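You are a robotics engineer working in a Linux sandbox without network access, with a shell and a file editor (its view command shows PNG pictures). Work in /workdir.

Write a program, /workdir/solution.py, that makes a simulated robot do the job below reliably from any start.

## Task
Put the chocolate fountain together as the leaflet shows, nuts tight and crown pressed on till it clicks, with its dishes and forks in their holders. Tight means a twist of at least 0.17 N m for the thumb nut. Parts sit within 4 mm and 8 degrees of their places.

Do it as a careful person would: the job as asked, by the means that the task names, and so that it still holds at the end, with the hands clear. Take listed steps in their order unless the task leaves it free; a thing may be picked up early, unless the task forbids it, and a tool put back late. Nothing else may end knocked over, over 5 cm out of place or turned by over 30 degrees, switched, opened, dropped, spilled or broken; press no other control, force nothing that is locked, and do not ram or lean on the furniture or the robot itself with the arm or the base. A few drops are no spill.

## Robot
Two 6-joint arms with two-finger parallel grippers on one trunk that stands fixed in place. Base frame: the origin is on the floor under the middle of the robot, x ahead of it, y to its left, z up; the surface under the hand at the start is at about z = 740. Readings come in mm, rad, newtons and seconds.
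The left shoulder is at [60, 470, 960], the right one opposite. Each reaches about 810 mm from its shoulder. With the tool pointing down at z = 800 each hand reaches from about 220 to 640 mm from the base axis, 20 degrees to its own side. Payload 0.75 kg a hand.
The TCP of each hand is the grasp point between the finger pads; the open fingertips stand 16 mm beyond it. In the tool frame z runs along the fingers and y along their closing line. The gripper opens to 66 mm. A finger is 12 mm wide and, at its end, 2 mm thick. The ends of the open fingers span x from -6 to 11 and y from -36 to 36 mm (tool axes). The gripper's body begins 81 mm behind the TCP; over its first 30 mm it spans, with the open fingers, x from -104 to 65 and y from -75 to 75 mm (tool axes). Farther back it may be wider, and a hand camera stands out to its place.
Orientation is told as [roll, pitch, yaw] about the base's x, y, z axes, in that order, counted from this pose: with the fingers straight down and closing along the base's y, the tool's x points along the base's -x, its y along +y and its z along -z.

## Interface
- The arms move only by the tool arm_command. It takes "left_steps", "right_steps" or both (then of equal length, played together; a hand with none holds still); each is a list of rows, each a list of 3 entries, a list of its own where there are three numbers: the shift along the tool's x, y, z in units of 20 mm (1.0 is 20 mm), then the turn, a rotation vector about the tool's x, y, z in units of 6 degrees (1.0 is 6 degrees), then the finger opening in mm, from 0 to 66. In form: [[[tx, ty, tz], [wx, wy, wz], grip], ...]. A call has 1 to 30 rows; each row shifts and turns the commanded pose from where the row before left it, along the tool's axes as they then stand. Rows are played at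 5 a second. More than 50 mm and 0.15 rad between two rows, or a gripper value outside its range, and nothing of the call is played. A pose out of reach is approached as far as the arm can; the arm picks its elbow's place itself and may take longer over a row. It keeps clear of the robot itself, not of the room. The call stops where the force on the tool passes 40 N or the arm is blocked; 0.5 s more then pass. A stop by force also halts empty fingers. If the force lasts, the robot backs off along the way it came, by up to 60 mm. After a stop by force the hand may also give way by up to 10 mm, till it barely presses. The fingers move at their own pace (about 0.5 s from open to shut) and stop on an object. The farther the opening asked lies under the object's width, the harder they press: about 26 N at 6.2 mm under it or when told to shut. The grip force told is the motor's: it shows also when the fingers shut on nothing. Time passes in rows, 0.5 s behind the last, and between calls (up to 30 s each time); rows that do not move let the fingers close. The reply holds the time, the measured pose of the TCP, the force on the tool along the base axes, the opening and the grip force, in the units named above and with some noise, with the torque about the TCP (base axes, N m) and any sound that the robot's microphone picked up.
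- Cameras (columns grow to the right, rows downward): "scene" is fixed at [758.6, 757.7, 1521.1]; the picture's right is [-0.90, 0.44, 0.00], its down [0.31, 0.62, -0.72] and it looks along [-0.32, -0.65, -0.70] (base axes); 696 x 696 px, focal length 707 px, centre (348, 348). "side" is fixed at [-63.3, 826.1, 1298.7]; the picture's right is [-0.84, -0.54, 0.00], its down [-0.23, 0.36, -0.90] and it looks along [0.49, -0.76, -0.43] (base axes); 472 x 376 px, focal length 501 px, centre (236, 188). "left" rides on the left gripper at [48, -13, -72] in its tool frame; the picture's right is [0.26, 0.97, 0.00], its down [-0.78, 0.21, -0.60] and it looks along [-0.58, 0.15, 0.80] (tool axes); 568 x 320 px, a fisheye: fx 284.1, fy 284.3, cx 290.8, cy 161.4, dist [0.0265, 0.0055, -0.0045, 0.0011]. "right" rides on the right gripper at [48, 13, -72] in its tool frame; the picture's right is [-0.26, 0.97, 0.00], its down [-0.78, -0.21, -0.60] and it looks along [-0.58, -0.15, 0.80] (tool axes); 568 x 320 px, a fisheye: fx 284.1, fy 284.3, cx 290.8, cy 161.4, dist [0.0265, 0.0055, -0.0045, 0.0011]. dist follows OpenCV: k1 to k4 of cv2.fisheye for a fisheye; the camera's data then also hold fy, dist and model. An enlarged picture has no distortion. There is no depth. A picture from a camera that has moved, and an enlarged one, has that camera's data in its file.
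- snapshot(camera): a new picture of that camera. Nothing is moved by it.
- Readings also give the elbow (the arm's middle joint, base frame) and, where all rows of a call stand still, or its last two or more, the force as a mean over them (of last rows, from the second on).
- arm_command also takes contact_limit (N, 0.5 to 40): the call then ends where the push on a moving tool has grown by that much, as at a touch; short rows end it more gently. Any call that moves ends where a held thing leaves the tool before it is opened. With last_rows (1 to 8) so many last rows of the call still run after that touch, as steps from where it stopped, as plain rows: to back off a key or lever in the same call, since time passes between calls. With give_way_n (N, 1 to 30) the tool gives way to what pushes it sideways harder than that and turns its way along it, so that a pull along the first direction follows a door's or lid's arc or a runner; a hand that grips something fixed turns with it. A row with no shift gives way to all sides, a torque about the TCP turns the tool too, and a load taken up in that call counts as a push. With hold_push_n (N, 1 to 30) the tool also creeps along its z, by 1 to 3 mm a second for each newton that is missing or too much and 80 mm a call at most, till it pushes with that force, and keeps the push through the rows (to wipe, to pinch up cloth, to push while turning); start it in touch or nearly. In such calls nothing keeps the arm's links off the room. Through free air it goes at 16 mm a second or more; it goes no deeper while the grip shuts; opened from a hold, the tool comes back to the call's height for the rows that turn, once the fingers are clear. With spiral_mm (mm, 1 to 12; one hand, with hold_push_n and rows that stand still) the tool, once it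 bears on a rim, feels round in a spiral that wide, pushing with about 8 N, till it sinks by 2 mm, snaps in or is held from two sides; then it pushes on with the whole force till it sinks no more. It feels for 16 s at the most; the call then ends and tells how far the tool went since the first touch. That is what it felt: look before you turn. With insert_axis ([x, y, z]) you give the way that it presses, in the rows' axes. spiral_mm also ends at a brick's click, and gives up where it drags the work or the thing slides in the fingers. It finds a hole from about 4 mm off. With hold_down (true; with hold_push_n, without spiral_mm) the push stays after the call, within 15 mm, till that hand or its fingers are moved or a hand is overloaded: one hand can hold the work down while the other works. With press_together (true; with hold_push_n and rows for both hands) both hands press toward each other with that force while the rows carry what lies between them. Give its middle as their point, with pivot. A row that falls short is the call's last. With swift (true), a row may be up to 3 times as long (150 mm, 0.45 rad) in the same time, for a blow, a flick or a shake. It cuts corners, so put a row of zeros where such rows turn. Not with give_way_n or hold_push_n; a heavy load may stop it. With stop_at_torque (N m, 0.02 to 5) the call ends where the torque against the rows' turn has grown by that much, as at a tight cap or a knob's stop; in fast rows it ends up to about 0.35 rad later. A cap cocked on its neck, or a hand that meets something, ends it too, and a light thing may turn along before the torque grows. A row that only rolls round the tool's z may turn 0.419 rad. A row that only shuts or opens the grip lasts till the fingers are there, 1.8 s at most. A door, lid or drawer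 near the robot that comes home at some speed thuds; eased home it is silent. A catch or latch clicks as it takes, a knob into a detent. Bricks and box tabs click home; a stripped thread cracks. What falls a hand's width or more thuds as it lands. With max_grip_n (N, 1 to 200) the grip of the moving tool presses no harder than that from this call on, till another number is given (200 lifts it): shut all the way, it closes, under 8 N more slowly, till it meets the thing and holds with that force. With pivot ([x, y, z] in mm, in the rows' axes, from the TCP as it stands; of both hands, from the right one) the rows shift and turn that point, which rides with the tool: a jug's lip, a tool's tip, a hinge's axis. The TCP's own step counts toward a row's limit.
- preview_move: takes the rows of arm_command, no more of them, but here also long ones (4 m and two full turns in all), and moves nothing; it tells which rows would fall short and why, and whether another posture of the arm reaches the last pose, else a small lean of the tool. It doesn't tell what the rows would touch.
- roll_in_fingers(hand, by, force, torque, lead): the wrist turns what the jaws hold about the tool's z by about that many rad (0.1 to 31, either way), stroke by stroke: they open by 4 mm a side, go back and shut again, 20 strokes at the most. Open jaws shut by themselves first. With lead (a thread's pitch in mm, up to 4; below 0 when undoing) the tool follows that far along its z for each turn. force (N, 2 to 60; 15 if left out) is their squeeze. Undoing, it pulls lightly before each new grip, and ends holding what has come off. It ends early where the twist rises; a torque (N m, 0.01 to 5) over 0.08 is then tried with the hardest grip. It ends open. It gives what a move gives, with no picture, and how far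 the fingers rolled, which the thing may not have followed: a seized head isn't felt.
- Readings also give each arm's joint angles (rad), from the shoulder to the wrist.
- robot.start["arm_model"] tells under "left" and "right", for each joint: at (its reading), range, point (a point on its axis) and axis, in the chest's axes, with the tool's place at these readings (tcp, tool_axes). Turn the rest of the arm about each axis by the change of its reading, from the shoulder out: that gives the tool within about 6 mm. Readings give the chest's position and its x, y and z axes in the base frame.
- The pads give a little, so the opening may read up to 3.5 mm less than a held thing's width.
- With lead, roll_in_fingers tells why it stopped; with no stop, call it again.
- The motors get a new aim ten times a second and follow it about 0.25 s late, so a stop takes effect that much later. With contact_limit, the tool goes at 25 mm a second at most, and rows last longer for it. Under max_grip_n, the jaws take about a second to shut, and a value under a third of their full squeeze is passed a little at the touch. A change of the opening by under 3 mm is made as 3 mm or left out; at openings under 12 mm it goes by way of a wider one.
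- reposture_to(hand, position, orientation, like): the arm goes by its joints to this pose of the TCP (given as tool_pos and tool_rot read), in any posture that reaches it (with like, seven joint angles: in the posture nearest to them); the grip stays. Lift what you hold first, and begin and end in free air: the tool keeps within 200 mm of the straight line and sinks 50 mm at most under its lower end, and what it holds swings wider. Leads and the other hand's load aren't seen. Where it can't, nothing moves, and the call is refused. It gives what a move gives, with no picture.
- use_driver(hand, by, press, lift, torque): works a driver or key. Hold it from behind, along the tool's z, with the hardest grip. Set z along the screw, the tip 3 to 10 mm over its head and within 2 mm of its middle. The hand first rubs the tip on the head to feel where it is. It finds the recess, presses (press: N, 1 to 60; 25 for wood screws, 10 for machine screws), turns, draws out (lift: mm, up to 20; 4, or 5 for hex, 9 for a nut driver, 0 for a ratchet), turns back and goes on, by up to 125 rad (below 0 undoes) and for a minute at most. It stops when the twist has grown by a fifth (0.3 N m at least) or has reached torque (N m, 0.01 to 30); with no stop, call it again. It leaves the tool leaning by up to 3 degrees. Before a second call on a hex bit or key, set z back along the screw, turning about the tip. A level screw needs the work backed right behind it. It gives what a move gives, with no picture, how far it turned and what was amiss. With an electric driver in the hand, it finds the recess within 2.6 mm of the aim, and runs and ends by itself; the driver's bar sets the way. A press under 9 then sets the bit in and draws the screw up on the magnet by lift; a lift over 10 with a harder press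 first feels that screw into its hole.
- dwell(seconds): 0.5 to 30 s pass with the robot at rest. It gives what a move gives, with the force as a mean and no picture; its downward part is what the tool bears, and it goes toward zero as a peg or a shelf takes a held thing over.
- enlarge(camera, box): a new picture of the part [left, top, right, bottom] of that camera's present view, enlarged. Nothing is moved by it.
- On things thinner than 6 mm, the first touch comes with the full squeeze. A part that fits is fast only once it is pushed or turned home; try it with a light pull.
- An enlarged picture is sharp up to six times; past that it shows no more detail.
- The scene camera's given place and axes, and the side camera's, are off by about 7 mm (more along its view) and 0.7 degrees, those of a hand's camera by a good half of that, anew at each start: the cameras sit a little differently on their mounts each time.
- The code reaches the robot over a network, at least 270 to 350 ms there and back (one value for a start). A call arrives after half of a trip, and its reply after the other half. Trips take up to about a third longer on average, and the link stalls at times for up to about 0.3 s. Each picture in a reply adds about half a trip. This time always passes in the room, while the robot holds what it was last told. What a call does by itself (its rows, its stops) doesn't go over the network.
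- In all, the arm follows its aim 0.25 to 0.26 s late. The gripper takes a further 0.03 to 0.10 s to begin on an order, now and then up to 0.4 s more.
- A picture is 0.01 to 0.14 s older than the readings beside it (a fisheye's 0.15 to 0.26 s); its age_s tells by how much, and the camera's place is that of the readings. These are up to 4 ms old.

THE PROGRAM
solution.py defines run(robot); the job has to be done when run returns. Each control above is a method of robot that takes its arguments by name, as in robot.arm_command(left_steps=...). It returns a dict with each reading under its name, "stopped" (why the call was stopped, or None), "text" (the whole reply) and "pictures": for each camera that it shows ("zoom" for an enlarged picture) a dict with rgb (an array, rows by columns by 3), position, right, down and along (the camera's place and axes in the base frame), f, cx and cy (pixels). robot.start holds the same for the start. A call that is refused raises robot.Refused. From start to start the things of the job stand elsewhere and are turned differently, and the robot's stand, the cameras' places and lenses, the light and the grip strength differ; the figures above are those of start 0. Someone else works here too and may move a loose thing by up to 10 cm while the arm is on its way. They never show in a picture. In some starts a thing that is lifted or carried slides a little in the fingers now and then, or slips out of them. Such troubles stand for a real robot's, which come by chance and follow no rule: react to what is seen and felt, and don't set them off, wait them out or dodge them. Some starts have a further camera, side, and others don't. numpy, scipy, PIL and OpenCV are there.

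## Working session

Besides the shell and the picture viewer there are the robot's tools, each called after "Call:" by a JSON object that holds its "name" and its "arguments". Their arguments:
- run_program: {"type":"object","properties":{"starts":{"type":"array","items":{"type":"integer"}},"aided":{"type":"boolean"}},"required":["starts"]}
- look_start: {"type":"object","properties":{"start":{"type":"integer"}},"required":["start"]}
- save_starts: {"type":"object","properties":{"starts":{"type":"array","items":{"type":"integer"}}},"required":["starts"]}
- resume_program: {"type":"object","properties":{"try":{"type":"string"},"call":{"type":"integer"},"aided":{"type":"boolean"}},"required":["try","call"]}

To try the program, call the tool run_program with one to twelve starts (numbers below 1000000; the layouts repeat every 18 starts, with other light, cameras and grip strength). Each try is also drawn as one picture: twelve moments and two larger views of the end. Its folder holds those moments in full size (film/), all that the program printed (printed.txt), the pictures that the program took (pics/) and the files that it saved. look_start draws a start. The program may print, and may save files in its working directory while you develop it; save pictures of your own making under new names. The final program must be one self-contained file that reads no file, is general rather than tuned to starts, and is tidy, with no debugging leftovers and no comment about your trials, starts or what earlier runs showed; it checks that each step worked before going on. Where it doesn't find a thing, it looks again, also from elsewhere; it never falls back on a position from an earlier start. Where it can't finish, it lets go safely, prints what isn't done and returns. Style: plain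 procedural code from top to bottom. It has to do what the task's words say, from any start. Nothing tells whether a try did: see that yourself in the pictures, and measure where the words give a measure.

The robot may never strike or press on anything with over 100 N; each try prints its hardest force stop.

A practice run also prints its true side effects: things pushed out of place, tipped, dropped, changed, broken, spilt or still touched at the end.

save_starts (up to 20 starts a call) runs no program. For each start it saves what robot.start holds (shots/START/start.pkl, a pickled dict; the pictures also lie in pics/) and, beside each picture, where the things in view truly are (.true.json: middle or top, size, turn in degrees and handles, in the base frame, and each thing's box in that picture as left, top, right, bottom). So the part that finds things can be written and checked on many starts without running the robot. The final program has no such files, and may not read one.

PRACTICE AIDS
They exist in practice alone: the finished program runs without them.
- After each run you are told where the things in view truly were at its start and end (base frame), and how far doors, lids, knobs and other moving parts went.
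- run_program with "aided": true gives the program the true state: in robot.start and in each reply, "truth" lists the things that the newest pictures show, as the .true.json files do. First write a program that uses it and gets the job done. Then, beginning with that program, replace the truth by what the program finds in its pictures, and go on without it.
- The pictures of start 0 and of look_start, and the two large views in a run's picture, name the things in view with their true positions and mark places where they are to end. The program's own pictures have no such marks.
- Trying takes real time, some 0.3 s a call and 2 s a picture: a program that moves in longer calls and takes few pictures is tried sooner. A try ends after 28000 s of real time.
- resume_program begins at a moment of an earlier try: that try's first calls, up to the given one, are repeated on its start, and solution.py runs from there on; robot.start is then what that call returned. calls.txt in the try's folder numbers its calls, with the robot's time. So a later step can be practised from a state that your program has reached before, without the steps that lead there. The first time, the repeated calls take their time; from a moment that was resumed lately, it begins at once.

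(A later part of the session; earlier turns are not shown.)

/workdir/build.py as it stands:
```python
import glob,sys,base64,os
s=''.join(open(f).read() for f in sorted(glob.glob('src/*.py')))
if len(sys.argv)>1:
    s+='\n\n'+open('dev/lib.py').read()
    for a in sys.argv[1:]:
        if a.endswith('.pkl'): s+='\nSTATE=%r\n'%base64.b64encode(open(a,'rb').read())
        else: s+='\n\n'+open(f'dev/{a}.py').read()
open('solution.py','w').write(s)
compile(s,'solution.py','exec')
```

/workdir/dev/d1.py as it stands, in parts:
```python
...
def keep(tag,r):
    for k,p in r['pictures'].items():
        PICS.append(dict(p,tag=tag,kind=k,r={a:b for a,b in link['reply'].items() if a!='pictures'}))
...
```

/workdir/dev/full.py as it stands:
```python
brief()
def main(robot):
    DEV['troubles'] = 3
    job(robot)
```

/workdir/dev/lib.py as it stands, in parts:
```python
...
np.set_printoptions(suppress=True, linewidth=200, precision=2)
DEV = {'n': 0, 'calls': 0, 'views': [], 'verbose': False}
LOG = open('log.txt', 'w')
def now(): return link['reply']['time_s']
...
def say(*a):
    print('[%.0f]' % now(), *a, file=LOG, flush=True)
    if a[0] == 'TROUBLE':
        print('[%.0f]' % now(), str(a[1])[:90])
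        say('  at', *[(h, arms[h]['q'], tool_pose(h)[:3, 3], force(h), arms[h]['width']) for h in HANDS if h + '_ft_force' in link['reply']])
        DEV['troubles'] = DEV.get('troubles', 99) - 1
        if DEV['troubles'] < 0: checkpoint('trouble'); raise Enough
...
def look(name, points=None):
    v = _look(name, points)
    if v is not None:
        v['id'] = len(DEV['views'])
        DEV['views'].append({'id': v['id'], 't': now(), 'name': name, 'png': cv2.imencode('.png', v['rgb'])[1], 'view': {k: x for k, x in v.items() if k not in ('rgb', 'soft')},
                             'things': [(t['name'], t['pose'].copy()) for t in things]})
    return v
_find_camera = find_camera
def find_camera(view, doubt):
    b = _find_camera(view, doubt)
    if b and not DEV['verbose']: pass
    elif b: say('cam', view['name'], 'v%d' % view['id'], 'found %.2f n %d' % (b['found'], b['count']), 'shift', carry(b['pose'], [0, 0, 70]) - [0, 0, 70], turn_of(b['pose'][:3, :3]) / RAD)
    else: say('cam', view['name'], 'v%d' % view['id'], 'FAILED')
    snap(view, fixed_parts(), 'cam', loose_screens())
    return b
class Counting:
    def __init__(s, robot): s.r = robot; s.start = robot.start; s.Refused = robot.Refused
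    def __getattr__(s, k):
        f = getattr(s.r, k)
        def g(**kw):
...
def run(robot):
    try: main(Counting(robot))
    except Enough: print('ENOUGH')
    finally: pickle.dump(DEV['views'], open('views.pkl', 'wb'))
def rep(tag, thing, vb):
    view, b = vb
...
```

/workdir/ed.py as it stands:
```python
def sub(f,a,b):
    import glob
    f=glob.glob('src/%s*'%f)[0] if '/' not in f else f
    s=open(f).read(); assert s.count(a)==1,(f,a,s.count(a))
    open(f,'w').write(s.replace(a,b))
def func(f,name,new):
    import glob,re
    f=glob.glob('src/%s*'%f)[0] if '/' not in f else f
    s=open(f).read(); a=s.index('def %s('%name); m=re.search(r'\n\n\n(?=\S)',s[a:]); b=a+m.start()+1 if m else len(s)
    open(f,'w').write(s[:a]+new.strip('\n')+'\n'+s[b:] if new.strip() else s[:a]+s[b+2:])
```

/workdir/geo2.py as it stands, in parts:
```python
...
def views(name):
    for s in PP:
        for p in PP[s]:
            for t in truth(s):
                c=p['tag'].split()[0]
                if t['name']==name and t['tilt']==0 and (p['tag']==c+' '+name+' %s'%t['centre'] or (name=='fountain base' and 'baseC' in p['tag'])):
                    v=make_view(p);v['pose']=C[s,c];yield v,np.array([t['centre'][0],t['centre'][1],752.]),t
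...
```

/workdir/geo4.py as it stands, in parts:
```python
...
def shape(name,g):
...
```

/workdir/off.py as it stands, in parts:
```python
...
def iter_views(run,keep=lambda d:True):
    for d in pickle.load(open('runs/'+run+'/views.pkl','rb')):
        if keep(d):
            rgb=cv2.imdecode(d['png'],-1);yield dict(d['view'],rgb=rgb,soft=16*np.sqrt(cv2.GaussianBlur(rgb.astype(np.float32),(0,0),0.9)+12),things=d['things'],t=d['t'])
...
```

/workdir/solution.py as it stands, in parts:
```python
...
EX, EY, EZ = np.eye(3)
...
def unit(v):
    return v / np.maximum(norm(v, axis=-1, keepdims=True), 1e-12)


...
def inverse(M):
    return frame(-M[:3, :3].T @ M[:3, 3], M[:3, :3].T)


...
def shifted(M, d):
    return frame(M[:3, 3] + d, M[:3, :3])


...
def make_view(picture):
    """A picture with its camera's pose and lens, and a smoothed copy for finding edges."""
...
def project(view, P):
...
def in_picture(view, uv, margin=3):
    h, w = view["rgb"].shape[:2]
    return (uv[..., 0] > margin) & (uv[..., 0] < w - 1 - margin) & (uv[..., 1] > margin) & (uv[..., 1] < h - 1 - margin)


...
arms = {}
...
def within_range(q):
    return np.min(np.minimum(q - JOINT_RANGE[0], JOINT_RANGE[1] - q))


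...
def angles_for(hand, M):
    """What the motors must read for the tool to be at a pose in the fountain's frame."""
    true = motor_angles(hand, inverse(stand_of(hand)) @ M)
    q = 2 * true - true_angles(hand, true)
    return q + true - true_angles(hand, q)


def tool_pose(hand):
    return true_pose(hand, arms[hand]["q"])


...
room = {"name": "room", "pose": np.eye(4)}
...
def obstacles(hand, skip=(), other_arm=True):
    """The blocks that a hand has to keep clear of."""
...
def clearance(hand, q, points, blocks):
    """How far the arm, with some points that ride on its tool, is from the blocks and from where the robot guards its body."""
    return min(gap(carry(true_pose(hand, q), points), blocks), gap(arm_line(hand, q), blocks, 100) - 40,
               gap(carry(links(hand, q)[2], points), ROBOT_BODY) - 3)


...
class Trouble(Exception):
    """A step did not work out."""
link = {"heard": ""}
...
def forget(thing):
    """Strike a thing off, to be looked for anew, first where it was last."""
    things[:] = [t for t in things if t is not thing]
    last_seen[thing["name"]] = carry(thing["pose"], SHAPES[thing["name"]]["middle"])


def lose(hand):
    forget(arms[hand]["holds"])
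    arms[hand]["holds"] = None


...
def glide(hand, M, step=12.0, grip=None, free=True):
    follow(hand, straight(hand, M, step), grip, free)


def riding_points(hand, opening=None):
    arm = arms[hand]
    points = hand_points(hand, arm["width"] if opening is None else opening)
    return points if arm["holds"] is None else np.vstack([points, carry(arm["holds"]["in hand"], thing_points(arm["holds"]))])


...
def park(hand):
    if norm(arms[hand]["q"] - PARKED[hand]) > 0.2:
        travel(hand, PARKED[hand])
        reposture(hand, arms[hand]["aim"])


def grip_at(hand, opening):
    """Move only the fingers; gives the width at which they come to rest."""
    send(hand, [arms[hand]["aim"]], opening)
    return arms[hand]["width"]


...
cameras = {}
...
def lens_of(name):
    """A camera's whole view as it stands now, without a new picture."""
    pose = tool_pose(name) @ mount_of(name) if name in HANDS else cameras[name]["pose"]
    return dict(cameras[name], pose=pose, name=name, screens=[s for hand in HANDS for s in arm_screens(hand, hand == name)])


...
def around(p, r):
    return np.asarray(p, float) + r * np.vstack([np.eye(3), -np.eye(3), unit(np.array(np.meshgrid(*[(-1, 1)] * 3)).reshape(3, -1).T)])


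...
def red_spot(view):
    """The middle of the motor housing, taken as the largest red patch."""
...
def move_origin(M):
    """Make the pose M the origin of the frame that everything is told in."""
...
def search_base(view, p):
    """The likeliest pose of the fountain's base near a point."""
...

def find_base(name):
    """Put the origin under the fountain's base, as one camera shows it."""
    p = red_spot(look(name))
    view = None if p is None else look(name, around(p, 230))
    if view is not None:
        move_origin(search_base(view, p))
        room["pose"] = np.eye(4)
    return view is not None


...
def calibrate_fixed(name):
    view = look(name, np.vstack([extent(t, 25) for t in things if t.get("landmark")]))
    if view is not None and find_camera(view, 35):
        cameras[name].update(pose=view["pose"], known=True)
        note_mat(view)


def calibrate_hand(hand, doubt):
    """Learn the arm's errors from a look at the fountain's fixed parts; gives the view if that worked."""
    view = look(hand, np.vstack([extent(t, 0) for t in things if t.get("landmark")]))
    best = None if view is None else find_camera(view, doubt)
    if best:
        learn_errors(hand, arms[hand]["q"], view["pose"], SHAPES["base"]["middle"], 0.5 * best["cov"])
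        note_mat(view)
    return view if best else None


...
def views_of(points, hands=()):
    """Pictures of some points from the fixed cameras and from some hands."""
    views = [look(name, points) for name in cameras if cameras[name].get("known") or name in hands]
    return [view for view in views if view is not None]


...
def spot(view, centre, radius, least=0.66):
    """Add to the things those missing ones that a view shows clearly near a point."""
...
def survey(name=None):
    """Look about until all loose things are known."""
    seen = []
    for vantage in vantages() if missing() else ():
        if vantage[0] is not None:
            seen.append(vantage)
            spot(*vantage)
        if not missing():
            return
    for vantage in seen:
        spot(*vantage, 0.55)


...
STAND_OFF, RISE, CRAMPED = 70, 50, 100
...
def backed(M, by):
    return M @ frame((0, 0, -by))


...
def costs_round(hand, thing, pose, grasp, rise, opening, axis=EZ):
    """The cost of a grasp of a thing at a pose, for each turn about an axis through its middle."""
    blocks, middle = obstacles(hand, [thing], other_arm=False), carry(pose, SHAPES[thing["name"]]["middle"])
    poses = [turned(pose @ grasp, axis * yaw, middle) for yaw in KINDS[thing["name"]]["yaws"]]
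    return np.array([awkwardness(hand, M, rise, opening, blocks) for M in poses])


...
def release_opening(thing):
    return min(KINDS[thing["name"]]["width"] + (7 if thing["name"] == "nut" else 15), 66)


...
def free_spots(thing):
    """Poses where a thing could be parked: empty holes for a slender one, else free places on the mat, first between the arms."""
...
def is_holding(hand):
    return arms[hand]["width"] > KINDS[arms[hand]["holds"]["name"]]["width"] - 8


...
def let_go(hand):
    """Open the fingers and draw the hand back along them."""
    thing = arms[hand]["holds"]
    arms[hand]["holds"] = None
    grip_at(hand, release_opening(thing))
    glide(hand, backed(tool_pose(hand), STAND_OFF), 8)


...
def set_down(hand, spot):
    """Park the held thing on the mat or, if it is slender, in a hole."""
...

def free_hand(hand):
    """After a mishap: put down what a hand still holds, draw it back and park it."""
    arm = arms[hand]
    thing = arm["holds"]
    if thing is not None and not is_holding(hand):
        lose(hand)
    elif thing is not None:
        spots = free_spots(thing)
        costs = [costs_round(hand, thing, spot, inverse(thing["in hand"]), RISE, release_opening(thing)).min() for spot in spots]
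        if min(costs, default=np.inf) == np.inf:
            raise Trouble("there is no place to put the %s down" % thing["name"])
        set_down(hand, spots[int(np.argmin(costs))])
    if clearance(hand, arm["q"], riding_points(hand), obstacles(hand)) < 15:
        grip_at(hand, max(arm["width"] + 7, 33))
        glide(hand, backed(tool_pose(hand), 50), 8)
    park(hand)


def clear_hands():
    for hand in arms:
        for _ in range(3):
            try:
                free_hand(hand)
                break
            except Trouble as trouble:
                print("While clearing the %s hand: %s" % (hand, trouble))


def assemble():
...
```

```bash
cd /workdir && rm -rf shots/{1000,1001,1002,1003,2004,3005,4006,50007,60008,123456,234567,345678,456789,999999,777777,31415} && cat > e4.py <<'E'
from ed import *
func('60','look','''
def pixels_of(name, points):
    """Where some points lie in a camera's whole picture, and whether it holds any of them."""
    lens = lens_of(name)
    uv = project(lens, points[unit(points - lens["pose"][:3, 3]) @ lens["pose"][:3, 2] > 0.55])
    return uv, in_picture(lens, uv).any()


def look(name, points=None):
    """A new picture of a camera, enlarged to hold some points if they are in its view."""
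    lens = lens_of(name)
    uv, shown = (None, False) if points is None else pixels_of(name, points)
    if shown:
        size = np.array(lens["rgb"].shape[1::-1])
        box = np.round(np.append(np.clip(uv.min(0) - 6, 0, size), np.clip(uv.max(0) + 6, 0, size))).astype(int)
        picture = link["robot"].enlarge(camera=name, box=box.tolist())["pictures"]["zoom"]
    else:
        picture = link["robot"].snapshot(camera=name)["pictures"][name]
    return dict(make_view(picture), pose=lens["pose"], name=name, screens=lens["screens"])
''')
func('60','find_base','''
def find_base(name):
    """Put the origin under the fountain's base, as one camera shows it."""
    p = red_spot(look(name))
    if p is not None:
        move_origin(search_base(look(name, around(p, 230)), p))
        room["pose"] = np.eye(4)
    return p is not None
''')
sub('60','if view is not None and find_camera(view, 35):','if find_camera(view, 35):')
sub('60','best = None if view is None else find_camera(view, doubt)','best = find_camera(view, doubt)')
sub('60','''"""Learn the arm's errors from a look at the fountain's fixed parts; gives the view if that worked."""''','''"""Learn the arm's errors from a look at the fountain's fixed parts; tells whether that worked."""''')
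sub('60','    return view if best else None\n','    return best is not None\n')
sub('60','''    views = [look(name, points) for name in cameras if cameras[name].get("known") or name in hands]
    return [view for view in views if view is not None]
''','''    return [look(name, points) for name in cameras if (cameras[name].get("known") or name in hands) and pixels_of(name, points)[1]]
''')
sub('65','''        if vantage[0] is not None:
            seen.append(vantage)
            spot(*vantage)
''','''        seen.append(vantage)
        spot(*vantage)
''')
func('90','free_hand','''
def put_aside(hand):
    """Set the held thing down on the easiest free spot."""
    thing = arms[hand]["holds"]
    spots = free_spots(thing)
    costs = [costs_round(hand, thing, spot, inverse(thing["in hand"]), RISE, release_opening(thing)).min() for spot in spots]
    if min(costs, default=np.inf) == np.inf:
        raise Trouble("there is no place to put the %s down" % thing["name"])
    set_down(hand, spots[int(np.argmin(costs))])


def put_down_here(hand):
    """Lower the held thing as far as there is room, and let it go."""
    thing, M, points, blocks = arms[hand]["holds"], tool_pose(hand), riding_points(hand), obstacles(hand)
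    while clearance(hand, angles_for(hand, M), points, blocks) > 2 and within_range(angles_for(hand, M)) > -0.05:
        M = shifted(M, -2 * EZ)
    glide(hand, M, 6, free=False)
    forget(thing)
    let_go(hand)


def free_hand(hand, put_down):
    """After a mishap: put down what a hand still holds, draw it back and park it."""
    arm = arms[hand]
    if arm["holds"] is not None and not is_holding(hand):
        lose(hand)
    if arm["holds"] is not None:
        put_down(hand)
    if clearance(hand, arm["q"], riding_points(hand), obstacles(hand)) < 15:
        grip_at(hand, max(arm["width"] + 7, 33))
        glide(hand, backed(tool_pose(hand), 50), 8)
    park(hand)
''')
func('90','clear_hands','''
def clear_hands():
    for hand in arms:
        for put_down in (put_aside, put_aside, put_down_here, let_go):
            try:
                free_hand(hand, put_down)
                break
            except Exception as trouble:
                say("CLEARING", hand, trouble)
''')
sub('90','''            except Trouble as trouble:
                say("TROUBLE", trouble)''','''            except Exception as trouble:
                say("TROUBLE", trouble)''')
sub('90','''    except Trouble as trouble:
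        print("Stopped:", trouble)''','''    except Exception as trouble:
        print("Stopped:", trouble)''')
sub('dev/lib.py','''    if a[0] == 'TROUBLE':
''','''    if a[0] in ('TROUBLE', 'CLEARING') and not isinstance(a[-1], Trouble):
        import traceback; traceback.print_exc(file=LOG); print('BUG', repr(a[-1]))
    if a[0] == 'CLEARING': print('[%.0f] clearing' % now(), str(a[2])[:90])
    if a[0] == 'TROUBLE':
''')
sub('dev/lib.py','''    if v is not None:
        v['id'] = len(DEV['views'])
        DEV['views'].append({'id': v['id'], 't': now(), 'name': name, 'png': cv2.imencode('.png', v['rgb'])[1], 'view': {k: x for k, x in v.items() if k not in ('rgb', 'soft')},
                             'things': [(t['name'], t['pose'].copy()) for t in things]})
''','''    v['id'] = DEV['views']; DEV['views'] += 1
    with open('views.pkl', 'ab') as f:
        pickle.dump([{'id': v['id'], 't': now(), 'name': name, 'png': cv2.imencode('.png', v['rgb'])[1], 'view': {k: x for k, x in v.items() if k not in ('rgb', 'soft')},
                      'things': [(t['name'], t['pose'].copy()) for t in things]}], f)
''')
sub('dev/lib.py',"'views': [],","'views': 0,")
sub('dev/lib.py',"""    finally: pickle.dump(DEV['views'], open('views.pkl', 'wb'))
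""","")
sub('dev/lib.py',"""s.r = robot; s.start = robot.start; s.Refused = robot.Refused""","""
        s.r = robot; s.start = robot.start; s.Refused = robot.Refused
        if 500 <= int(re.findall(r'\\d+', os.getcwd())[-1]) < 1000: s.start['pictures'].pop('side', None)""")
sub('./off.py','''    for d in pickle.load(open('runs/'+run+'/views.pkl','rb')):
        if keep(d):''','''    for d in stream('runs/'+run+'/views.pkl'):
        if keep(d):''')
open('off.py','a').write('''
def stream(p):
    with open(p,'rb') as f:
        while True:
            try: yield from pickle.load(f)
            except EOFError: return
''')
E
python3 e4.py && sed -i 's/DEV\[.troubles.\] = 3/DEV["troubles"] = 4/' dev/full.py && python3 build.py full && python3 -c "
import solution" ; rm -f log.txt; grep -n "is None" src/6*.py src/8*.py | cut -c1-150
```

```text
src/60_seeing.py:43:    uv, shown = (None, False) if points is None else pixels_of(name, points)
src/60_seeing.py:58:    P = carry(thing["pose"] if pose is None else pose, thing_points(thing))
src/60_seeing.py:206:        start = np.eye(4) if attempt == 0 or near is None else search_base(views[0], near)
src/65_finding.py:26:    about = carry(pose, shape["middle"]) if about is None else about
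src/80_handling.py:7:    if best is None or best["found"] < 0.5 or best["count"] < 15:
```

Call:
{"name": "run_program", "arguments": {"starts": [110,112,115,118,122,124,504,505,507,513,516,521]}}

```text
start 110: the program ran to its end; ended at 2091 s after 1152 calls; force stops 0; side effects: none; picture: runs/040_start110/film.png
truly, at the start (base frame, mm): fountain bowl middle [595.0, 357.0, 770.0], turned 102.0 degrees; fountain tower middle [357.0, 308.0, 837.0], turned 103.0 degrees; fountain auger middle [660.0, -30.0, 845.0], turned -90.0 degrees; large fountain tier middle [595.0, -280.0, 769.0], turned -90.0 degrees; medium fountain tier middle [401.0, -383.0, 769.0], turned 45.0 degrees; small fountain tier middle [388.0, -219.0, 769.0], turned 101.0 degrees; sprinkle dish middle [364.0, -12.0, 770.0], turned -175.0 degrees; sprinkle dish middle [380.0, -100.0, 770.0], turned 77.0 degrees; dipping fork middle [659.0, 208.0, 831.0], turned -90.0 degrees; dipping fork middle [661.0, 153.0, 831.0], turned -90.0 degrees; dipping fork middle [659.0, 88.0, 831.0], turned -90.0 degrees; dipping fork middle [659.0, 28.0, 831.0], turned -90.0 degrees; thumb nut middle [442.0, 292.0, 759.0], turned -80.0 degrees; thumb nut middle [450.0, 363.0, 759.0], turned 79.0 degrees; fountain crown middle [316.0, 68.0, 775.0], turned -98.0 degrees; fountain base middle [515.0, 30.0, 798.0], turned -90.0 degrees
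truly, at the end (base frame, mm): fountain bowl middle [501.0, 34.0, 840.0], turned 92.0 degrees; fountain tower middle [501.0, 34.0, 910.0], turned 92.0 degrees; fountain auger middle [500.0, 33.0, 921.0], turned -69.0 degrees; large fountain tier middle [501.0, 35.0, 886.0], turned -74.0 degrees; medium fountain tier middle [500.0, 35.0, 922.0], turned -28.0 degrees; small fountain tier middle [500.0, 34.0, 958.0], turned 13.0 degrees; sprinkle dish middle [498.0, 186.0, 782.0], turned 111.0 degrees; sprinkle dish middle [504.0, -118.0, 782.0], turned 123.0 degrees; dipping fork middle [567.0, -90.0, 843.0], turned -8.0 degrees; dipping fork middle [439.0, -91.0, 843.0], turned -136.0 degrees; dipping fork middle [438.0, 154.0, 843.0], turned -144.0 degrees; dipping fork middle [565.0, 157.0, 843.0], turned -118.0 degrees; thumb nut middle [502.0, -23.0, 837.0], turned -35.0 degrees; thumb nut middle [499.0, 89.0, 837.0], turned -70.0 degrees; fountain crown middle [501.0, 34.0, 1008.0], turned -3.0 degrees
The fountain is complete.

start 112: the program ran to its end; ended at 2170 s after 1192 calls; force stops 0; side effects: none; picture: runs/040_start112/film.png
truly, at the start (base frame, mm): fountain bowl middle [605.0, 399.0, 770.0], turned 40.0 degrees; fountain tower middle [402.0, 334.0, 837.0], turned -84.0 degrees; fountain auger middle [660.0, -30.0, 845.0], turned -90.0 degrees; large fountain tier middle [595.0, -280.0, 769.0], turned -90.0 degrees; medium fountain tier middle [375.0, -382.0, 769.0], turned 58.0 degrees; small fountain tier middle [377.0, -232.0, 769.0], turned -156.0 degrees; sprinkle dish middle [350.0, -40.0, 770.0], turned -90.0 degrees; sprinkle dish middle [338.0, 33.0, 770.0], turned -7.0 degrees; dipping fork middle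 [658.0, 208.0, 831.0], turned -90.0 degrees; dipping fork middle [660.0, 150.0, 831.0], turned -90.0 degrees; dipping fork middle [659.0, 88.0, 831.0], turned -90.0 degrees; dipping fork middle [659.0, 28.0, 831.0], turned -90.0 degrees; thumb nut middle [368.0, 118.0, 759.0], turned 104.0 degrees; thumb nut middle [315.0, 350.0, 759.0], turned -24.0 degrees; fountain crown middle [309.0, 154.0, 775.0], turned -148.0 degrees; fountain base middle [515.0, 30.0, 798.0], turned -90.0 degrees
truly, at the end (base frame, mm): fountain bowl middle [508.0, 27.0, 840.0], turned 92.0 degrees; fountain tower middle [508.0, 27.0, 910.0], turned -88.0 degrees; fountain auger middle [508.0, 28.0, 921.0], turned -74.0 degrees; large fountain tier middle [508.0, 27.0, 886.0], turned -74.0 degrees; medium fountain tier middle [507.0, 27.0, 922.0], turned 179.0 degrees; small fountain tier middle [508.0, 27.0, 958.0], turned -66.0 degrees; sprinkle dish middle [510.0, -125.0, 782.0], turned -89.0 degrees; sprinkle dish middle [506.0, 178.0, 782.0], turned -7.0 degrees; dipping fork middle [576.0, -92.0, 843.0], turned -97.0 degrees; dipping fork middle [445.0, -98.0, 843.0], turned -80.0 degrees; dipping fork middle [440.0, 153.0, 843.0], turned -143.0 degrees; dipping fork middle [573.0, 152.0, 843.0], turned -101.0 degrees; thumb nut middle [508.0, -30.0, 837.0], turned 125.0 degrees; thumb nut middle [507.0, 82.0, 837.0], turned -16.0 degrees; fountain crown middle [508.0, 27.0, 1008.0], turned -87.0 degrees
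[2064] the fork has not stayed in its place
The fountain is complete.

start 115: the program ran to its end; ended at 1967 s after 1106 calls; force stops 0; side effects: none; picture: runs/040_start115/film.png
truly, at the start (base frame, mm): fountain bowl middle [586.0, 382.0, 770.0], turned -63.0 degrees; fountain tower middle [380.0, 349.0, 837.0], turned 101.0 degrees; fountain auger middle [660.0, -30.0, 845.0], turned -90.0 degrees; large fountain tier middle [582.0, -262.0, 769.0], turned -84.0 degrees; medium fountain tier middle [478.0, -446.0, 769.0], turned 39.0 degrees; small fountain tier middle [318.0, -312.0, 769.0], turned -175.0 degrees; sprinkle dish middle [331.0, -25.0, 770.0], turned 2.0 degrees; sprinkle dish middle [315.0, -144.0, 770.0], turned -135.0 degrees; dipping fork middle [658.0, 208.0, 831.0], turned -90.0 degrees; dipping fork middle [660.0, 153.0, 831.0], turned -90.0 degrees; dipping fork middle [658.0, 88.0, 831.0], turned -90.0 degrees; dipping fork middle [659.0, 28.0, 831.0], turned -90.0 degrees; thumb nut middle [302.0, 159.0, 759.0], turned 123.0 degrees; thumb nut middle [314.0, 338.0, 759.0], turned -98.0 degrees; fountain crown middle [310.0, 222.0, 775.0], turned -97.0 degrees; fountain base middle [515.0, 30.0, 798.0], turned -90.0 degrees
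truly, at the end (base frame, mm): fountain bowl middle [510.0, 26.0, 840.0], turned -90.0 degrees; fountain tower middle [510.0, 26.0, 910.0], turned 90.0 degrees; fountain auger middle [510.0, 25.0, 921.0], turned -63.0 degrees; large fountain tier middle [510.0, 27.0, 886.0], turned -69.0 degrees; medium fountain tier middle [510.0, 27.0, 922.0], turned 143.0 degrees; small fountain tier middle [511.0, 27.0, 958.0], turned -71.0 degrees; sprinkle dish middle [513.0, 178.0, 782.0], turned 2.0 degrees; sprinkle dish middle [508.0, -125.0, 782.0], turned 119.0 degrees; dipping fork middle [574.0, -99.0, 843.0], turned -104.0 degrees; dipping fork middle [443.0, -95.0, 843.0], turned -131.0 degrees; dipping fork middle [448.0, 151.0, 843.0], turned -132.0 degrees; dipping fork middle [572.0, 151.0, 843.0], turned -110.0 degrees; thumb nut middle [510.0, -30.0, 837.0], turned 129.0 degrees; thumb nut middle [511.0, 82.0, 837.0], turned -86.0 degrees; fountain crown middle [510.0, 26.0, 1008.0], turned -7.0 degrees
The fountain is complete.

start 118: the program ran to its end; ended at 2021 s after 1128 calls; force stops 0; side effects: none; picture: runs/040_start118/film.png
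truly, at the start (base frame, mm): fountain bowl middle [580.0, 385.0, 770.0], turned -179.0 degrees; fountain tower middle [386.0, 402.0, 837.0], turned -117.0 degrees; fountain auger middle [660.0, -30.0, 845.0], turned -90.0 degrees; large fountain tier middle [595.0, -280.0, 769.0], turned -90.0 degrees; medium fountain tier middle [518.0, -429.0, 769.0], turned -58.0 degrees; small fountain tier middle [345.0, -275.0, 769.0], turned -146.0 degrees; sprinkle dish middle [334.0, -40.0, 770.0], turned 18.0 degrees; sprinkle dish middle [477.0, -271.0, 770.0], turned -109.0 degrees; dipping fork middle [659.0, 208.0, 831.0], turned -90.0 degrees; dipping fork middle [661.0, 153.0, 831.0], turned -90.0 degrees; dipping fork middle [659.0, 88.0, 831.0], turned -90.0 degrees; dipping fork middle [659.0, 28.0, 831.0], turned -90.0 degrees; thumb nut middle [291.0, 98.0, 753.0], turned 80.0 degrees; thumb nut middle [410.0, 283.0, 759.0], turned 159.0 degrees; fountain crown middle [382.0, 223.0, 775.0], turned -83.0 degrees; fountain base middle [515.0, 30.0, 798.0], turned -90.0 degrees
truly, at the end (base frame, mm): fountain bowl middle [502.0, 32.0, 840.0], turned 92.0 degrees; fountain tower middle [502.0, 32.0, 910.0], turned -88.0 degrees; large fountain tier middle [502.0, 32.0, 886.0], turned 16.0 degrees; medium fountain tier middle [503.0, 32.0, 922.0], turned 33.0 degrees; small fountain tier middle [503.0, 32.0, 958.0], turned -55.0 degrees; sprinkle dish middle [500.0, 182.0, 782.0], turned 19.0 degrees; sprinkle dish middle [506.0, -120.0, 782.0], turned -18.0 degrees; dipping fork middle [567.0, -88.0, 843.0], turned -99.0 degrees; dipping fork middle [441.0, -94.0, 843.0], turned -133.0 degrees; dipping fork middle [440.0, 155.0, 843.0], turned -153.0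 degrees; dipping fork middle [562.0, 154.0, 843.0], turned -114.0 degrees; thumb nut middle [503.0, -25.0, 837.0], turned 121.0 degrees; thumb nut middle [501.0, 87.0, 837.0], turned 130.0 degrees; fountain crown middle [502.0, 32.0, 1008.0], turned -142.0 degrees
The fountain is complete.

start 122: the program ran to its end; ended at 2053 s after 1157 calls; force stops 0; side effects: none; picture: runs/040_start122/film.png
truly, at the start (base frame, mm): fountain bowl middle [549.0, 330.0, 770.0], turned 102.0 degrees; fountain tower middle [379.0, 346.0, 837.0], turned 91.0 degrees; fountain auger middle [660.0, -80.0, 845.0], turned -90.0 degrees; large fountain tier middle [610.0, -318.0, 769.0], turned -178.0 degrees; medium fountain tier middle [549.0, -484.0, 769.0], turned -125.0 degrees; small fountain tier middle [337.0, -357.0, 769.0], turned -93.0 degrees; sprinkle dish middle [346.0, -69.0, 770.0], turned -113.0 degrees; sprinkle dish middle [325.0, -260.0, 770.0], turned 141.0 degrees; dipping fork middle [658.0, 158.0, 831.0], turned -90.0 degrees; dipping fork middle [661.0, 103.0, 831.0], turned -90.0 degrees; dipping fork middle [659.0, 38.0, 831.0], turned -90.0 degrees; dipping fork middle [659.0, -22.0, 831.0], turned -90.0 degrees; thumb nut middle [373.0, 19.0, 759.0], turned -141.0 degrees; thumb nut middle [379.0, 205.0, 759.0], turned -19.0 degrees; fountain crown middle [362.0, -148.0, 775.0], turned 153.0 degrees; fountain base middle [515.0, -20.0, 798.0], turned -90.0 degrees
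truly, at the end (base frame, mm): fountain bowl middle [513.0, -22.0, 840.0], turned 91.0 degrees; fountain tower middle [513.0, -22.0, 910.0], turned 91.0 degrees; fountain auger middle [514.0, -21.0, 921.0], turned -123.0 degrees; large fountain tier middle [513.0, -21.0, 886.0], turned -72.0 degrees; medium fountain tier middle [514.0, -22.0, 922.0], turned -48.0 degrees; small fountain tier middle [514.0, -21.0, 958.0], turned -137.0 degrees; sprinkle dish middle [511.0, 130.0, 782.0], turned -127.0 degrees; sprinkle dish middle [516.0, -173.0, 782.0], turned -89.0 degrees; dipping fork middle [450.0, -151.0, 843.0], turned -77.0 degrees; dipping fork middle [447.0, 101.0, 843.0], turned -156.0 degrees; dipping fork middle [570.0, 105.0, 843.0], turned -116.0 degrees; dipping fork middle [583.0, -142.0, 843.0], turned -97.0 degrees; thumb nut middle [514.0, -78.0, 837.0], turned -72.0 degrees; thumb nut middle [511.0, 34.0, 837.0], turned -3.0 degrees; fountain crown middle [513.0, -22.0, 1008.0], turned 95.0 degrees
[616] the left hand has lost hold of its nut
[663] the left hand has lost hold of its nut
[1569] the right arm was stopped in row 12 (right hand): the held thing left the tool; the comman
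[1762] the fork sits badly in the left hand
The fountain is complete.

start 124: the program ran to its end; ended at 1937 s after 1071 calls; force stops 0; side effects: none; picture: runs/040_start124/film.png
truly, at the start (base frame, mm): fountain bowl middle [577.0, 333.0, 770.0], turned 34.0 degrees; fountain tower middle [318.0, 342.0, 837.0], turned -81.0 degrees; fountain auger middle [660.0, -80.0, 845.0], turned -90.0 degrees; large fountain tier middle [595.0, -330.0, 769.0], turned -90.0 degrees; medium fountain tier middle [438.0, -507.0, 769.0], turned 129.0 degrees; small fountain tier middle [425.0, -295.0, 769.0], turned -90.0 degrees; sprinkle dish middle [313.0, -72.0, 770.0], turned -4.0 degrees; sprinkle dish middle [372.0, -191.0, 770.0], turned -157.0 degrees; dipping fork middle [659.0, 158.0, 831.0], turned -90.0 degrees; dipping fork middle [661.0, 103.0, 831.0], turned -90.0 degrees; dipping fork middle [659.0, 38.0, 831.0], turned -90.0 degrees; dipping fork middle [659.0, -22.0, 831.0], turned -90.0 degrees; thumb nut middle [356.0, 189.0, 759.0], turned 83.0 degrees; thumb nut middle [365.0, 136.0, 759.0], turned 23.0 degrees; fountain crown middle [318.0, 2.0, 775.0], turned -169.0 degrees; fountain base middle [515.0, -20.0, 798.0], turned -90.0 degrees
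truly, at the end (base frame, mm): fountain bowl middle [510.0, -20.0, 840.0], turned 91.0 degrees; fountain tower middle [510.0, -20.0, 910.0], turned -89.0 degrees; fountain auger middle [509.0, -20.0, 921.0], turned -135.0 degrees; large fountain tier middle [509.0, -20.0, 886.0], turned 15.0 degrees; medium fountain tier middle [510.0, -20.0, 922.0], turned -126.0 degrees; small fountain tier middle [510.0, -19.0, 958.0], turned 166.0 degrees; sprinkle dish middle [510.0, 131.0, 782.0], turned -4.0 degrees; sprinkle dish middle [511.0, -172.0, 782.0], turned -32.0 degrees; dipping fork middle [441.0, -147.0, 843.0], turned -67.0 degrees; dipping fork middle [444.0, 108.0, 843.0], turned 179.0 degrees; dipping fork middle [569.0, 105.0, 843.0], turned -113.0 degrees; dipping fork middle [576.0, -144.0, 843.0], turned -98.0 degrees; thumb nut middle [510.0, 35.0, 837.0], turned 89.0 degrees; thumb nut middle [510.0, -77.0, 837.0], turned 49.0 degrees; fountain crown middle [510.0, -20.0, 1008.0], turned -95.0 degrees
[428] the left hand has lost hold of its nut
[1171] the right arm was stopped in row 6 (right hand): the held thing left the tool; the command
[1545] the dish is not where it was
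The fountain is complete.

start 504: the program ran to its end; ended at 13 s after 7 calls; force stops 0; side effects: none; picture: runs/040_start504/film.png
truly, at the start (base frame, mm): fountain bowl middle [549.0, 384.0, 770.0], turned 89.0 degrees; fountain tower middle [319.0, 385.0, 837.0], turned -104.0 degrees; fountain auger middle [660.0, -30.0, 845.0], turned -90.0 degrees; large fountain tier middle [581.0, -239.0, 769.0], turned -93.0 degrees; medium fountain tier middle [602.0, -394.0, 769.0], turned -155.0 degrees; small fountain tier middle [425.0, -227.0, 769.0], turned 113.0 degrees; sprinkle dish middle [350.0, -40.0, 770.0], turned -90.0 degrees; sprinkle dish middle [306.0, -235.0, 770.0], turned 94.0 degrees; dipping fork middle [658.0, 208.0, 831.0], turned -90.0 degrees; dipping fork middle [660.0, 150.0, 831.0], turned -90.0 degrees; dipping fork middle [658.0, 88.0, 831.0], turned -90.0 degrees; dipping fork middle [659.0, 28.0, 831.0], turned -90.0 degrees; thumb nut middle [291.0, 195.0, 753.0], turned 79.0 degrees; thumb nut middle [308.0, 245.0, 759.0], turned -57.0 degrees; fountain crown middle [369.0, 241.0, 775.0], turned -37.0 degrees; fountain base middle [515.0, 30.0, 798.0], turned -90.0 degrees
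truly, at the end (base frame, mm): fountain bowl middle [549.0, 384.0, 770.0], turned 89.0 degrees; fountain tower middle [319.0, 385.0, 837.0], turned -104.0 degrees; fountain auger middle [660.0, -30.0, 845.0], turned -90.0 degrees; large fountain tier middle [581.0, -239.0, 769.0], turned -93.0 degrees; medium fountain tier middle [602.0, -394.0, 769.0], turned -155.0 degrees; small fountain tier middle [425.0, -227.0, 769.0], turned 113.0 degrees; sprinkle dish middle [350.0, -40.0, 770.0], turned -90.0 degrees; sprinkle dish middle [306.0, -235.0, 770.0], turned 94.0 degrees; dipping fork middle [658.0, 208.0, 831.0], turned -90.0 degrees; dipping fork middle [660.0, 150.0, 831.0], turned -90.0 degrees; dipping fork middle [658.0, 88.0, 831.0], turned -90.0 degrees; dipping fork middle [659.0, 28.0, 831.0], turned -90.0 degrees; thumb nut middle [291.0, 195.0, 753.0], turned 79.0 degrees; thumb nut middle [308.0, 245.0, 759.0], turned -57.0 degrees; fountain crown middle [369.0, 241.0, 775.0], turned -37.0 degrees
Stopped: the fountain's base is not to be seen
Not done: bowl, tower, nut, nut, auger, large tier, medium tier, small tier, crown, dish, dish, fork, fork, fork, fork

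start 505: the program ran to its end; ended at 1928 s after 1005 calls; force stops 0; side effects: none; picture: runs/040_start505/film.png
truly, at the start (base frame, mm): fountain bowl middle [519.0, 358.0, 770.0], turned 175.0 degrees; fountain tower middle [375.0, 370.0, 837.0], turned -90.0 degrees; fountain auger middle [660.0, -30.0, 845.0], turned -90.0 degrees; large fountain tier middle [595.0, -280.0, 769.0], turned -90.0 degrees; medium fountain tier middle [497.0, -414.0, 769.0], turned 6.0 degrees; small fountain tier middle [379.0, -240.0, 769.0], turned -156.0 degrees; sprinkle dish middle [376.0, -20.0, 770.0], turned -155.0 degrees; sprinkle dish middle [350.0, -130.0, 770.0], turned -90.0 degrees; dipping fork middle [659.0, 208.0, 831.0], turned -90.0 degrees; dipping fork middle [660.0, 150.0, 831.0], turned -90.0 degrees; dipping fork middle [659.0, 88.0, 831.0], turned -90.0 degrees; dipping fork middle [659.0, 28.0, 831.0], turned -90.0 degrees; thumb nut middle [316.0, 263.0, 759.0], turned 61.0 degrees; thumb nut middle [362.0, 258.0, 759.0], turned -2.0 degrees; fountain crown middle [341.0, 186.0, 775.0], turned -103.0 degrees; fountain base middle [515.0, 30.0, 798.0], turned -90.0 degrees
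truly, at the end (base frame, mm): fountain bowl middle [504.0, 27.0, 840.0], turned 91.0 degrees; fountain tower middle [504.0, 27.0, 910.0], turned -89.0 degrees; fountain auger middle [505.0, 27.0, 921.0], turned -88.0 degrees; large fountain tier middle [503.0, 27.0, 886.0], turned 0.0 degrees; medium fountain tier middle [503.0, 27.0, 922.0], turned 99.0 degrees; small fountain tier middle [504.0, 28.0, 958.0], turned 114.0 degrees; sprinkle dish middle [504.0, 179.0, 782.0], turned 134.0 degrees; sprinkle dish middle [504.0, -125.0, 782.0], turned 1.0 degrees; dipping fork middle [563.0, -99.0, 843.0], turned -112.0 degrees; dipping fork middle [441.0, -97.0, 843.0], turned -90.0 degrees; dipping fork middle [439.0, 153.0, 843.0], turned -142.0 degrees; dipping fork middle [568.0, 151.0, 843.0], turned -114.0 degrees; thumb nut middle [503.0, 83.0, 837.0], turned 103.0 degrees; thumb nut middle [504.0, -29.0, 837.0], turned 57.0 degrees; fountain crown middle [504.0, 27.0, 1008.0], turned -13.0 degrees
[585] the nut is not where it was
The fountain is complete.

start 507: the program ran to its end; ended at 2017 s after 1024 calls; force stops 0; side effects: none; picture: runs/040_start507/film.png
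truly, at the start (base frame, mm): fountain bowl middle [576.0, 366.0, 770.0], turned -54.0 degrees; fountain tower middle [375.0, 370.0, 837.0], turned -90.0 degrees; fountain auger middle [660.0, -30.0, 845.0], turned -90.0 degrees; large fountain tier middle [595.0, -280.0, 769.0], turned -90.0 degrees; medium fountain tier middle [439.0, -399.0, 769.0], turned 95.0 degrees; small fountain tier middle [333.0, -230.0, 769.0], turned -116.0 degrees; sprinkle dish middle [329.0, -20.0, 770.0], turned 61.0 degrees; sprinkle dish middle [438.0, -261.0, 770.0], turned 157.0 degrees; dipping fork middle [659.0, 208.0, 831.0], turned -90.0 degrees; dipping fork middle [660.0, 150.0, 831.0], turned -90.0 degrees; dipping fork middle [659.0, 88.0, 831.0], turned -90.0 degrees; dipping fork middle [659.0, 28.0, 831.0], turned -90.0 degrees; thumb nut middle [330.0, 251.0, 759.0], turned -36.0 degrees; thumb nut middle [395.0, 148.0, 759.0], turned -136.0 degrees; fountain crown middle [315.0, 62.0, 775.0], turned 47.0 degrees; fountain base middle [515.0, 30.0, 798.0], turned -90.0 degrees
truly, at the end (base frame, mm): fountain bowl middle [513.0, 29.0, 840.0], turned -89.0 degrees; fountain tower middle [513.0, 29.0, 910.0], turned -89.0 degrees; fountain auger middle [512.0, 28.0, 921.0], turned -80.0 degrees; large fountain tier middle [513.0, 29.0, 886.0], turned -75.0 degrees; medium fountain tier middle [513.0, 29.0, 922.0], turned -160.0 degrees; small fountain tier middle [513.0, 29.0, 958.0], turned -26.0 degrees; sprinkle dish middle [514.0, 180.0, 782.0], turned 60.0 degrees; sprinkle dish middle [513.0, -124.0, 782.0], turned 82.0 degrees; dipping fork middle [578.0, -92.0, 843.0], turned -119.0 degrees; dipping fork middle [445.0, -97.0, 843.0], turned -84.0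 degrees; dipping fork middle [449.0, 152.0, 843.0], turned -7.0 degrees; dipping fork middle [628.0, -37.0, 758.0], turned 171.0 degrees; thumb nut middle [513.0, 84.0, 837.0], turned -169.0 degrees; thumb nut middle [513.0, -28.0, 837.0], turned 59.0 degrees; fountain crown middle [513.0, 29.0, 1008.0], turned 152.0 degrees
[1522] there is no free way for the right arm
[1522] clearing there is no free way for the right arm
[1522] clearing there is no free way for the right arm
[1705] the fork has not stayed in its place
[1782] the fork has not stayed in its place
[2016] the fork is not to be found
[2016] the fork is not to be found
ENOUGH

start 513: the program ran to its end; ended at 1805 s after 939 calls; force stops 0; side effects: none; picture: runs/040_start513/film.png
truly, at the start (base frame, mm): fountain bowl middle [611.0, 352.0, 770.0], turned 69.0 degrees; fountain tower middle [378.0, 246.0, 837.0], turned -27.0 degrees; fountain auger middle [660.0, -80.0, 845.0], turned -90.0 degrees; large fountain tier middle [572.0, -307.0, 769.0], turned -95.0 degrees; medium fountain tier middle [535.0, -490.0, 769.0], turned -61.0 degrees; small fountain tier middle [340.0, -289.0, 769.0], turned -142.0 degrees; sprinkle dish middle [333.0, -76.0, 770.0], turned 76.0 degrees; sprinkle dish middle [445.0, -354.0, 770.0], turned -151.0 degrees; dipping fork middle [658.0, 158.0, 831.0], turned -90.0 degrees; dipping fork middle [660.0, 103.0, 831.0], turned -90.0 degrees; dipping fork middle [658.0, 38.0, 831.0], turned -90.0 degrees; dipping fork middle [658.0, -22.0, 831.0], turned -90.0 degrees; thumb nut middle [287.0, 120.0, 752.0], turned 88.0 degrees; thumb nut middle [344.0, 358.0, 759.0], turned -7.0 degrees; fountain crown middle [320.0, -1.0,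 775.0], turned -109.0 degrees; fountain base middle [515.0, -20.0, 798.0], turned -90.0 degrees
truly, at the end (base frame, mm): fountain bowl middle [512.0, -21.0, 840.0], turned 90.0 degrees; fountain tower middle [512.0, -21.0, 910.0], turned -90.0 degrees; fountain auger middle [511.0, -22.0, 921.0], turned -136.0 degrees; large fountain tier middle [512.0, -22.0, 886.0], turned -51.0 degrees; medium fountain tier middle [513.0, -21.0, 922.0], turned 14.0 degrees; small fountain tier middle [513.0, -21.0, 958.0], turned -67.0 degrees; sprinkle dish middle [515.0, 130.0, 782.0], turned 76.0 degrees; sprinkle dish middle [511.0, -173.0, 782.0], turned 134.0 degrees; dipping fork middle [443.0, -145.0, 843.0], turned -72.0 degrees; dipping fork middle [453.0, 100.0, 843.0], turned -158.0 degrees; dipping fork middle [574.0, 102.0, 843.0], turned -114.0 degrees; dipping fork middle [572.0, -149.0, 843.0], turned -85.0 degrees; thumb nut middle [512.0, -78.0, 837.0], turned -176.0 degrees; thumb nut middle [513.0, 34.0, 837.0], turned 5.0 degrees; fountain crown middle [512.0, -21.0, 1008.0], turned -49.0 degrees
[582] the left hand has lost hold of its nut
The fountain is complete.

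start 516: the program ran to its end; ended at 13 s after 7 calls; force stops 0; side effects: none; picture: runs/040_start516/film.png
truly, at the start (base frame, mm): fountain bowl middle [570.0, 408.0, 770.0], turned -10.0 degrees; fountain tower middle [344.0, 346.0, 837.0], turned -123.0 degrees; fountain auger middle [660.0, -30.0, 845.0], turned -90.0 degrees; large fountain tier middle [595.0, -280.0, 769.0], turned -90.0 degrees; medium fountain tier middle [476.0, -456.0, 769.0], turned 66.0 degrees; small fountain tier middle [444.0, -304.0, 769.0], turned 159.0 degrees; sprinkle dish middle [352.0, -335.0, 770.0], turned -7.0 degrees; sprinkle dish middle [330.0, 58.0, 770.0], turned -41.0 degrees; dipping fork middle [659.0, 208.0, 831.0], turned -90.0 degrees; dipping fork middle [660.0, 153.0, 831.0], turned -90.0 degrees; dipping fork middle [659.0, 88.0, 831.0], turned -90.0 degrees; dipping fork middle [659.0, 28.0, 831.0], turned -90.0 degrees; thumb nut middle [330.0, 191.0, 759.0], turned -47.0 degrees; thumb nut middle [389.0, -184.0, 759.0], turned -6.0 degrees; fountain crown middle [328.0, -198.0, 775.0], turned 112.0 degrees; fountain base middle [515.0, 30.0, 798.0], turned -90.0 degrees
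truly, at the end (base frame, mm): fountain bowl middle [570.0, 408.0, 770.0], turned -10.0 degrees; fountain tower middle [344.0, 346.0, 837.0], turned -123.0 degrees; fountain auger middle [660.0, -30.0, 845.0], turned -90.0 degrees; large fountain tier middle [595.0, -280.0, 769.0], turned -90.0 degrees; medium fountain tier middle [476.0, -456.0, 769.0], turned 66.0 degrees; small fountain tier middle [444.0, -304.0, 769.0], turned 159.0 degrees; sprinkle dish middle [352.0, -335.0, 770.0], turned -7.0 degrees; sprinkle dish middle [330.0, 58.0, 770.0], turned -41.0 degrees; dipping fork middle [659.0, 208.0, 831.0], turned -90.0 degrees; dipping fork middle [660.0, 153.0, 831.0], turned -90.0 degrees; dipping fork middle [659.0, 88.0, 831.0], turned -90.0 degrees; dipping fork middle [659.0, 28.0, 831.0], turned -90.0 degrees; thumb nut middle [330.0, 191.0, 759.0], turned -47.0 degrees; thumb nut middle [389.0, -184.0, 759.0], turned -6.0 degrees; fountain crown middle [328.0, -198.0, 775.0], turned 112.0 degrees
Stopped: the fountain's base is not to be seen
Not done: bowl, tower, nut, nut, auger, large tier, medium tier, small tier, crown, dish, dish, fork, fork, fork, fork

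start 521: the program ran to its end; ended at 1818 s after 1029 calls; force stops 0; side effects: none; picture: runs/040_start521/film.png
truly, at the start (base frame, mm): fountain bowl middle [554.0, 344.0, 770.0], turned -180.0 degrees; fountain tower middle [375.0, 370.0, 837.0], turned -90.0 degrees; fountain auger middle [660.0, -30.0, 845.0], turned -90.0 degrees; large fountain tier middle [595.0, -280.0, 769.0], turned -90.0 degrees; medium fountain tier middle [478.0, -431.0, 769.0], turned 57.0 degrees; small fountain tier middle [330.0, -337.0, 769.0], turned -113.0 degrees; sprinkle dish middle [313.0, -54.0, 770.0], turned 154.0 degrees; sprinkle dish middle [354.0, 153.0, 770.0], turned 176.0 degrees; dipping fork middle [659.0, 208.0, 831.0], turned -90.0 degrees; dipping fork middle [660.0, 150.0, 831.0], turned -90.0 degrees; dipping fork middle [659.0, 88.0, 831.0], turned -90.0 degrees; dipping fork middle [659.0, 28.0, 831.0], turned -90.0 degrees; thumb nut middle [305.0, 419.0, 759.0], turned -36.0 degrees; thumb nut middle [357.0, -190.0, 759.0], turned -9.0 degrees; fountain crown middle [380.0, 246.0, 775.0], turned -1.0 degrees; fountain base middle [515.0, 30.0, 798.0], turned -90.0 degrees
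truly, at the end (base frame, mm): fountain bowl middle [510.0, 29.0, 840.0], turned 92.0 degrees; fountain tower middle [510.0, 29.0, 910.0], turned -88.0 degrees; fountain auger middle [510.0, 30.0, 921.0], turned -73.0 degrees; large fountain tier middle [510.0, 29.0, 886.0], turned -74.0 degrees; medium fountain tier middle [511.0, 29.0, 922.0], turned 178.0 degrees; small fountain tier middle [511.0, 29.0, 958.0], turned -6.0 degrees; sprinkle dish middle [514.0, -124.0, 782.0], turned 80.0 degrees; sprinkle dish middle [509.0, 180.0, 782.0], turned -109.0 degrees; dipping fork middle [447.0, -93.0, 843.0], turned -87.0 degrees; dipping fork middle [445.0, 151.0, 843.0], turned -139.0 degrees; dipping fork middle [571.0, 149.0, 843.0], turned -114.0 degrees; dipping fork middle [572.0, -96.0, 843.0], turned -80.0 degrees; thumb nut middle [510.0, 84.0, 837.0], turned -20.0 degrees; thumb nut middle [511.0, -28.0, 837.0], turned -85.0 degrees; fountain crown middle [510.0, 29.0, 1008.0], turned 45.0 degrees
The fountain is complete.
```

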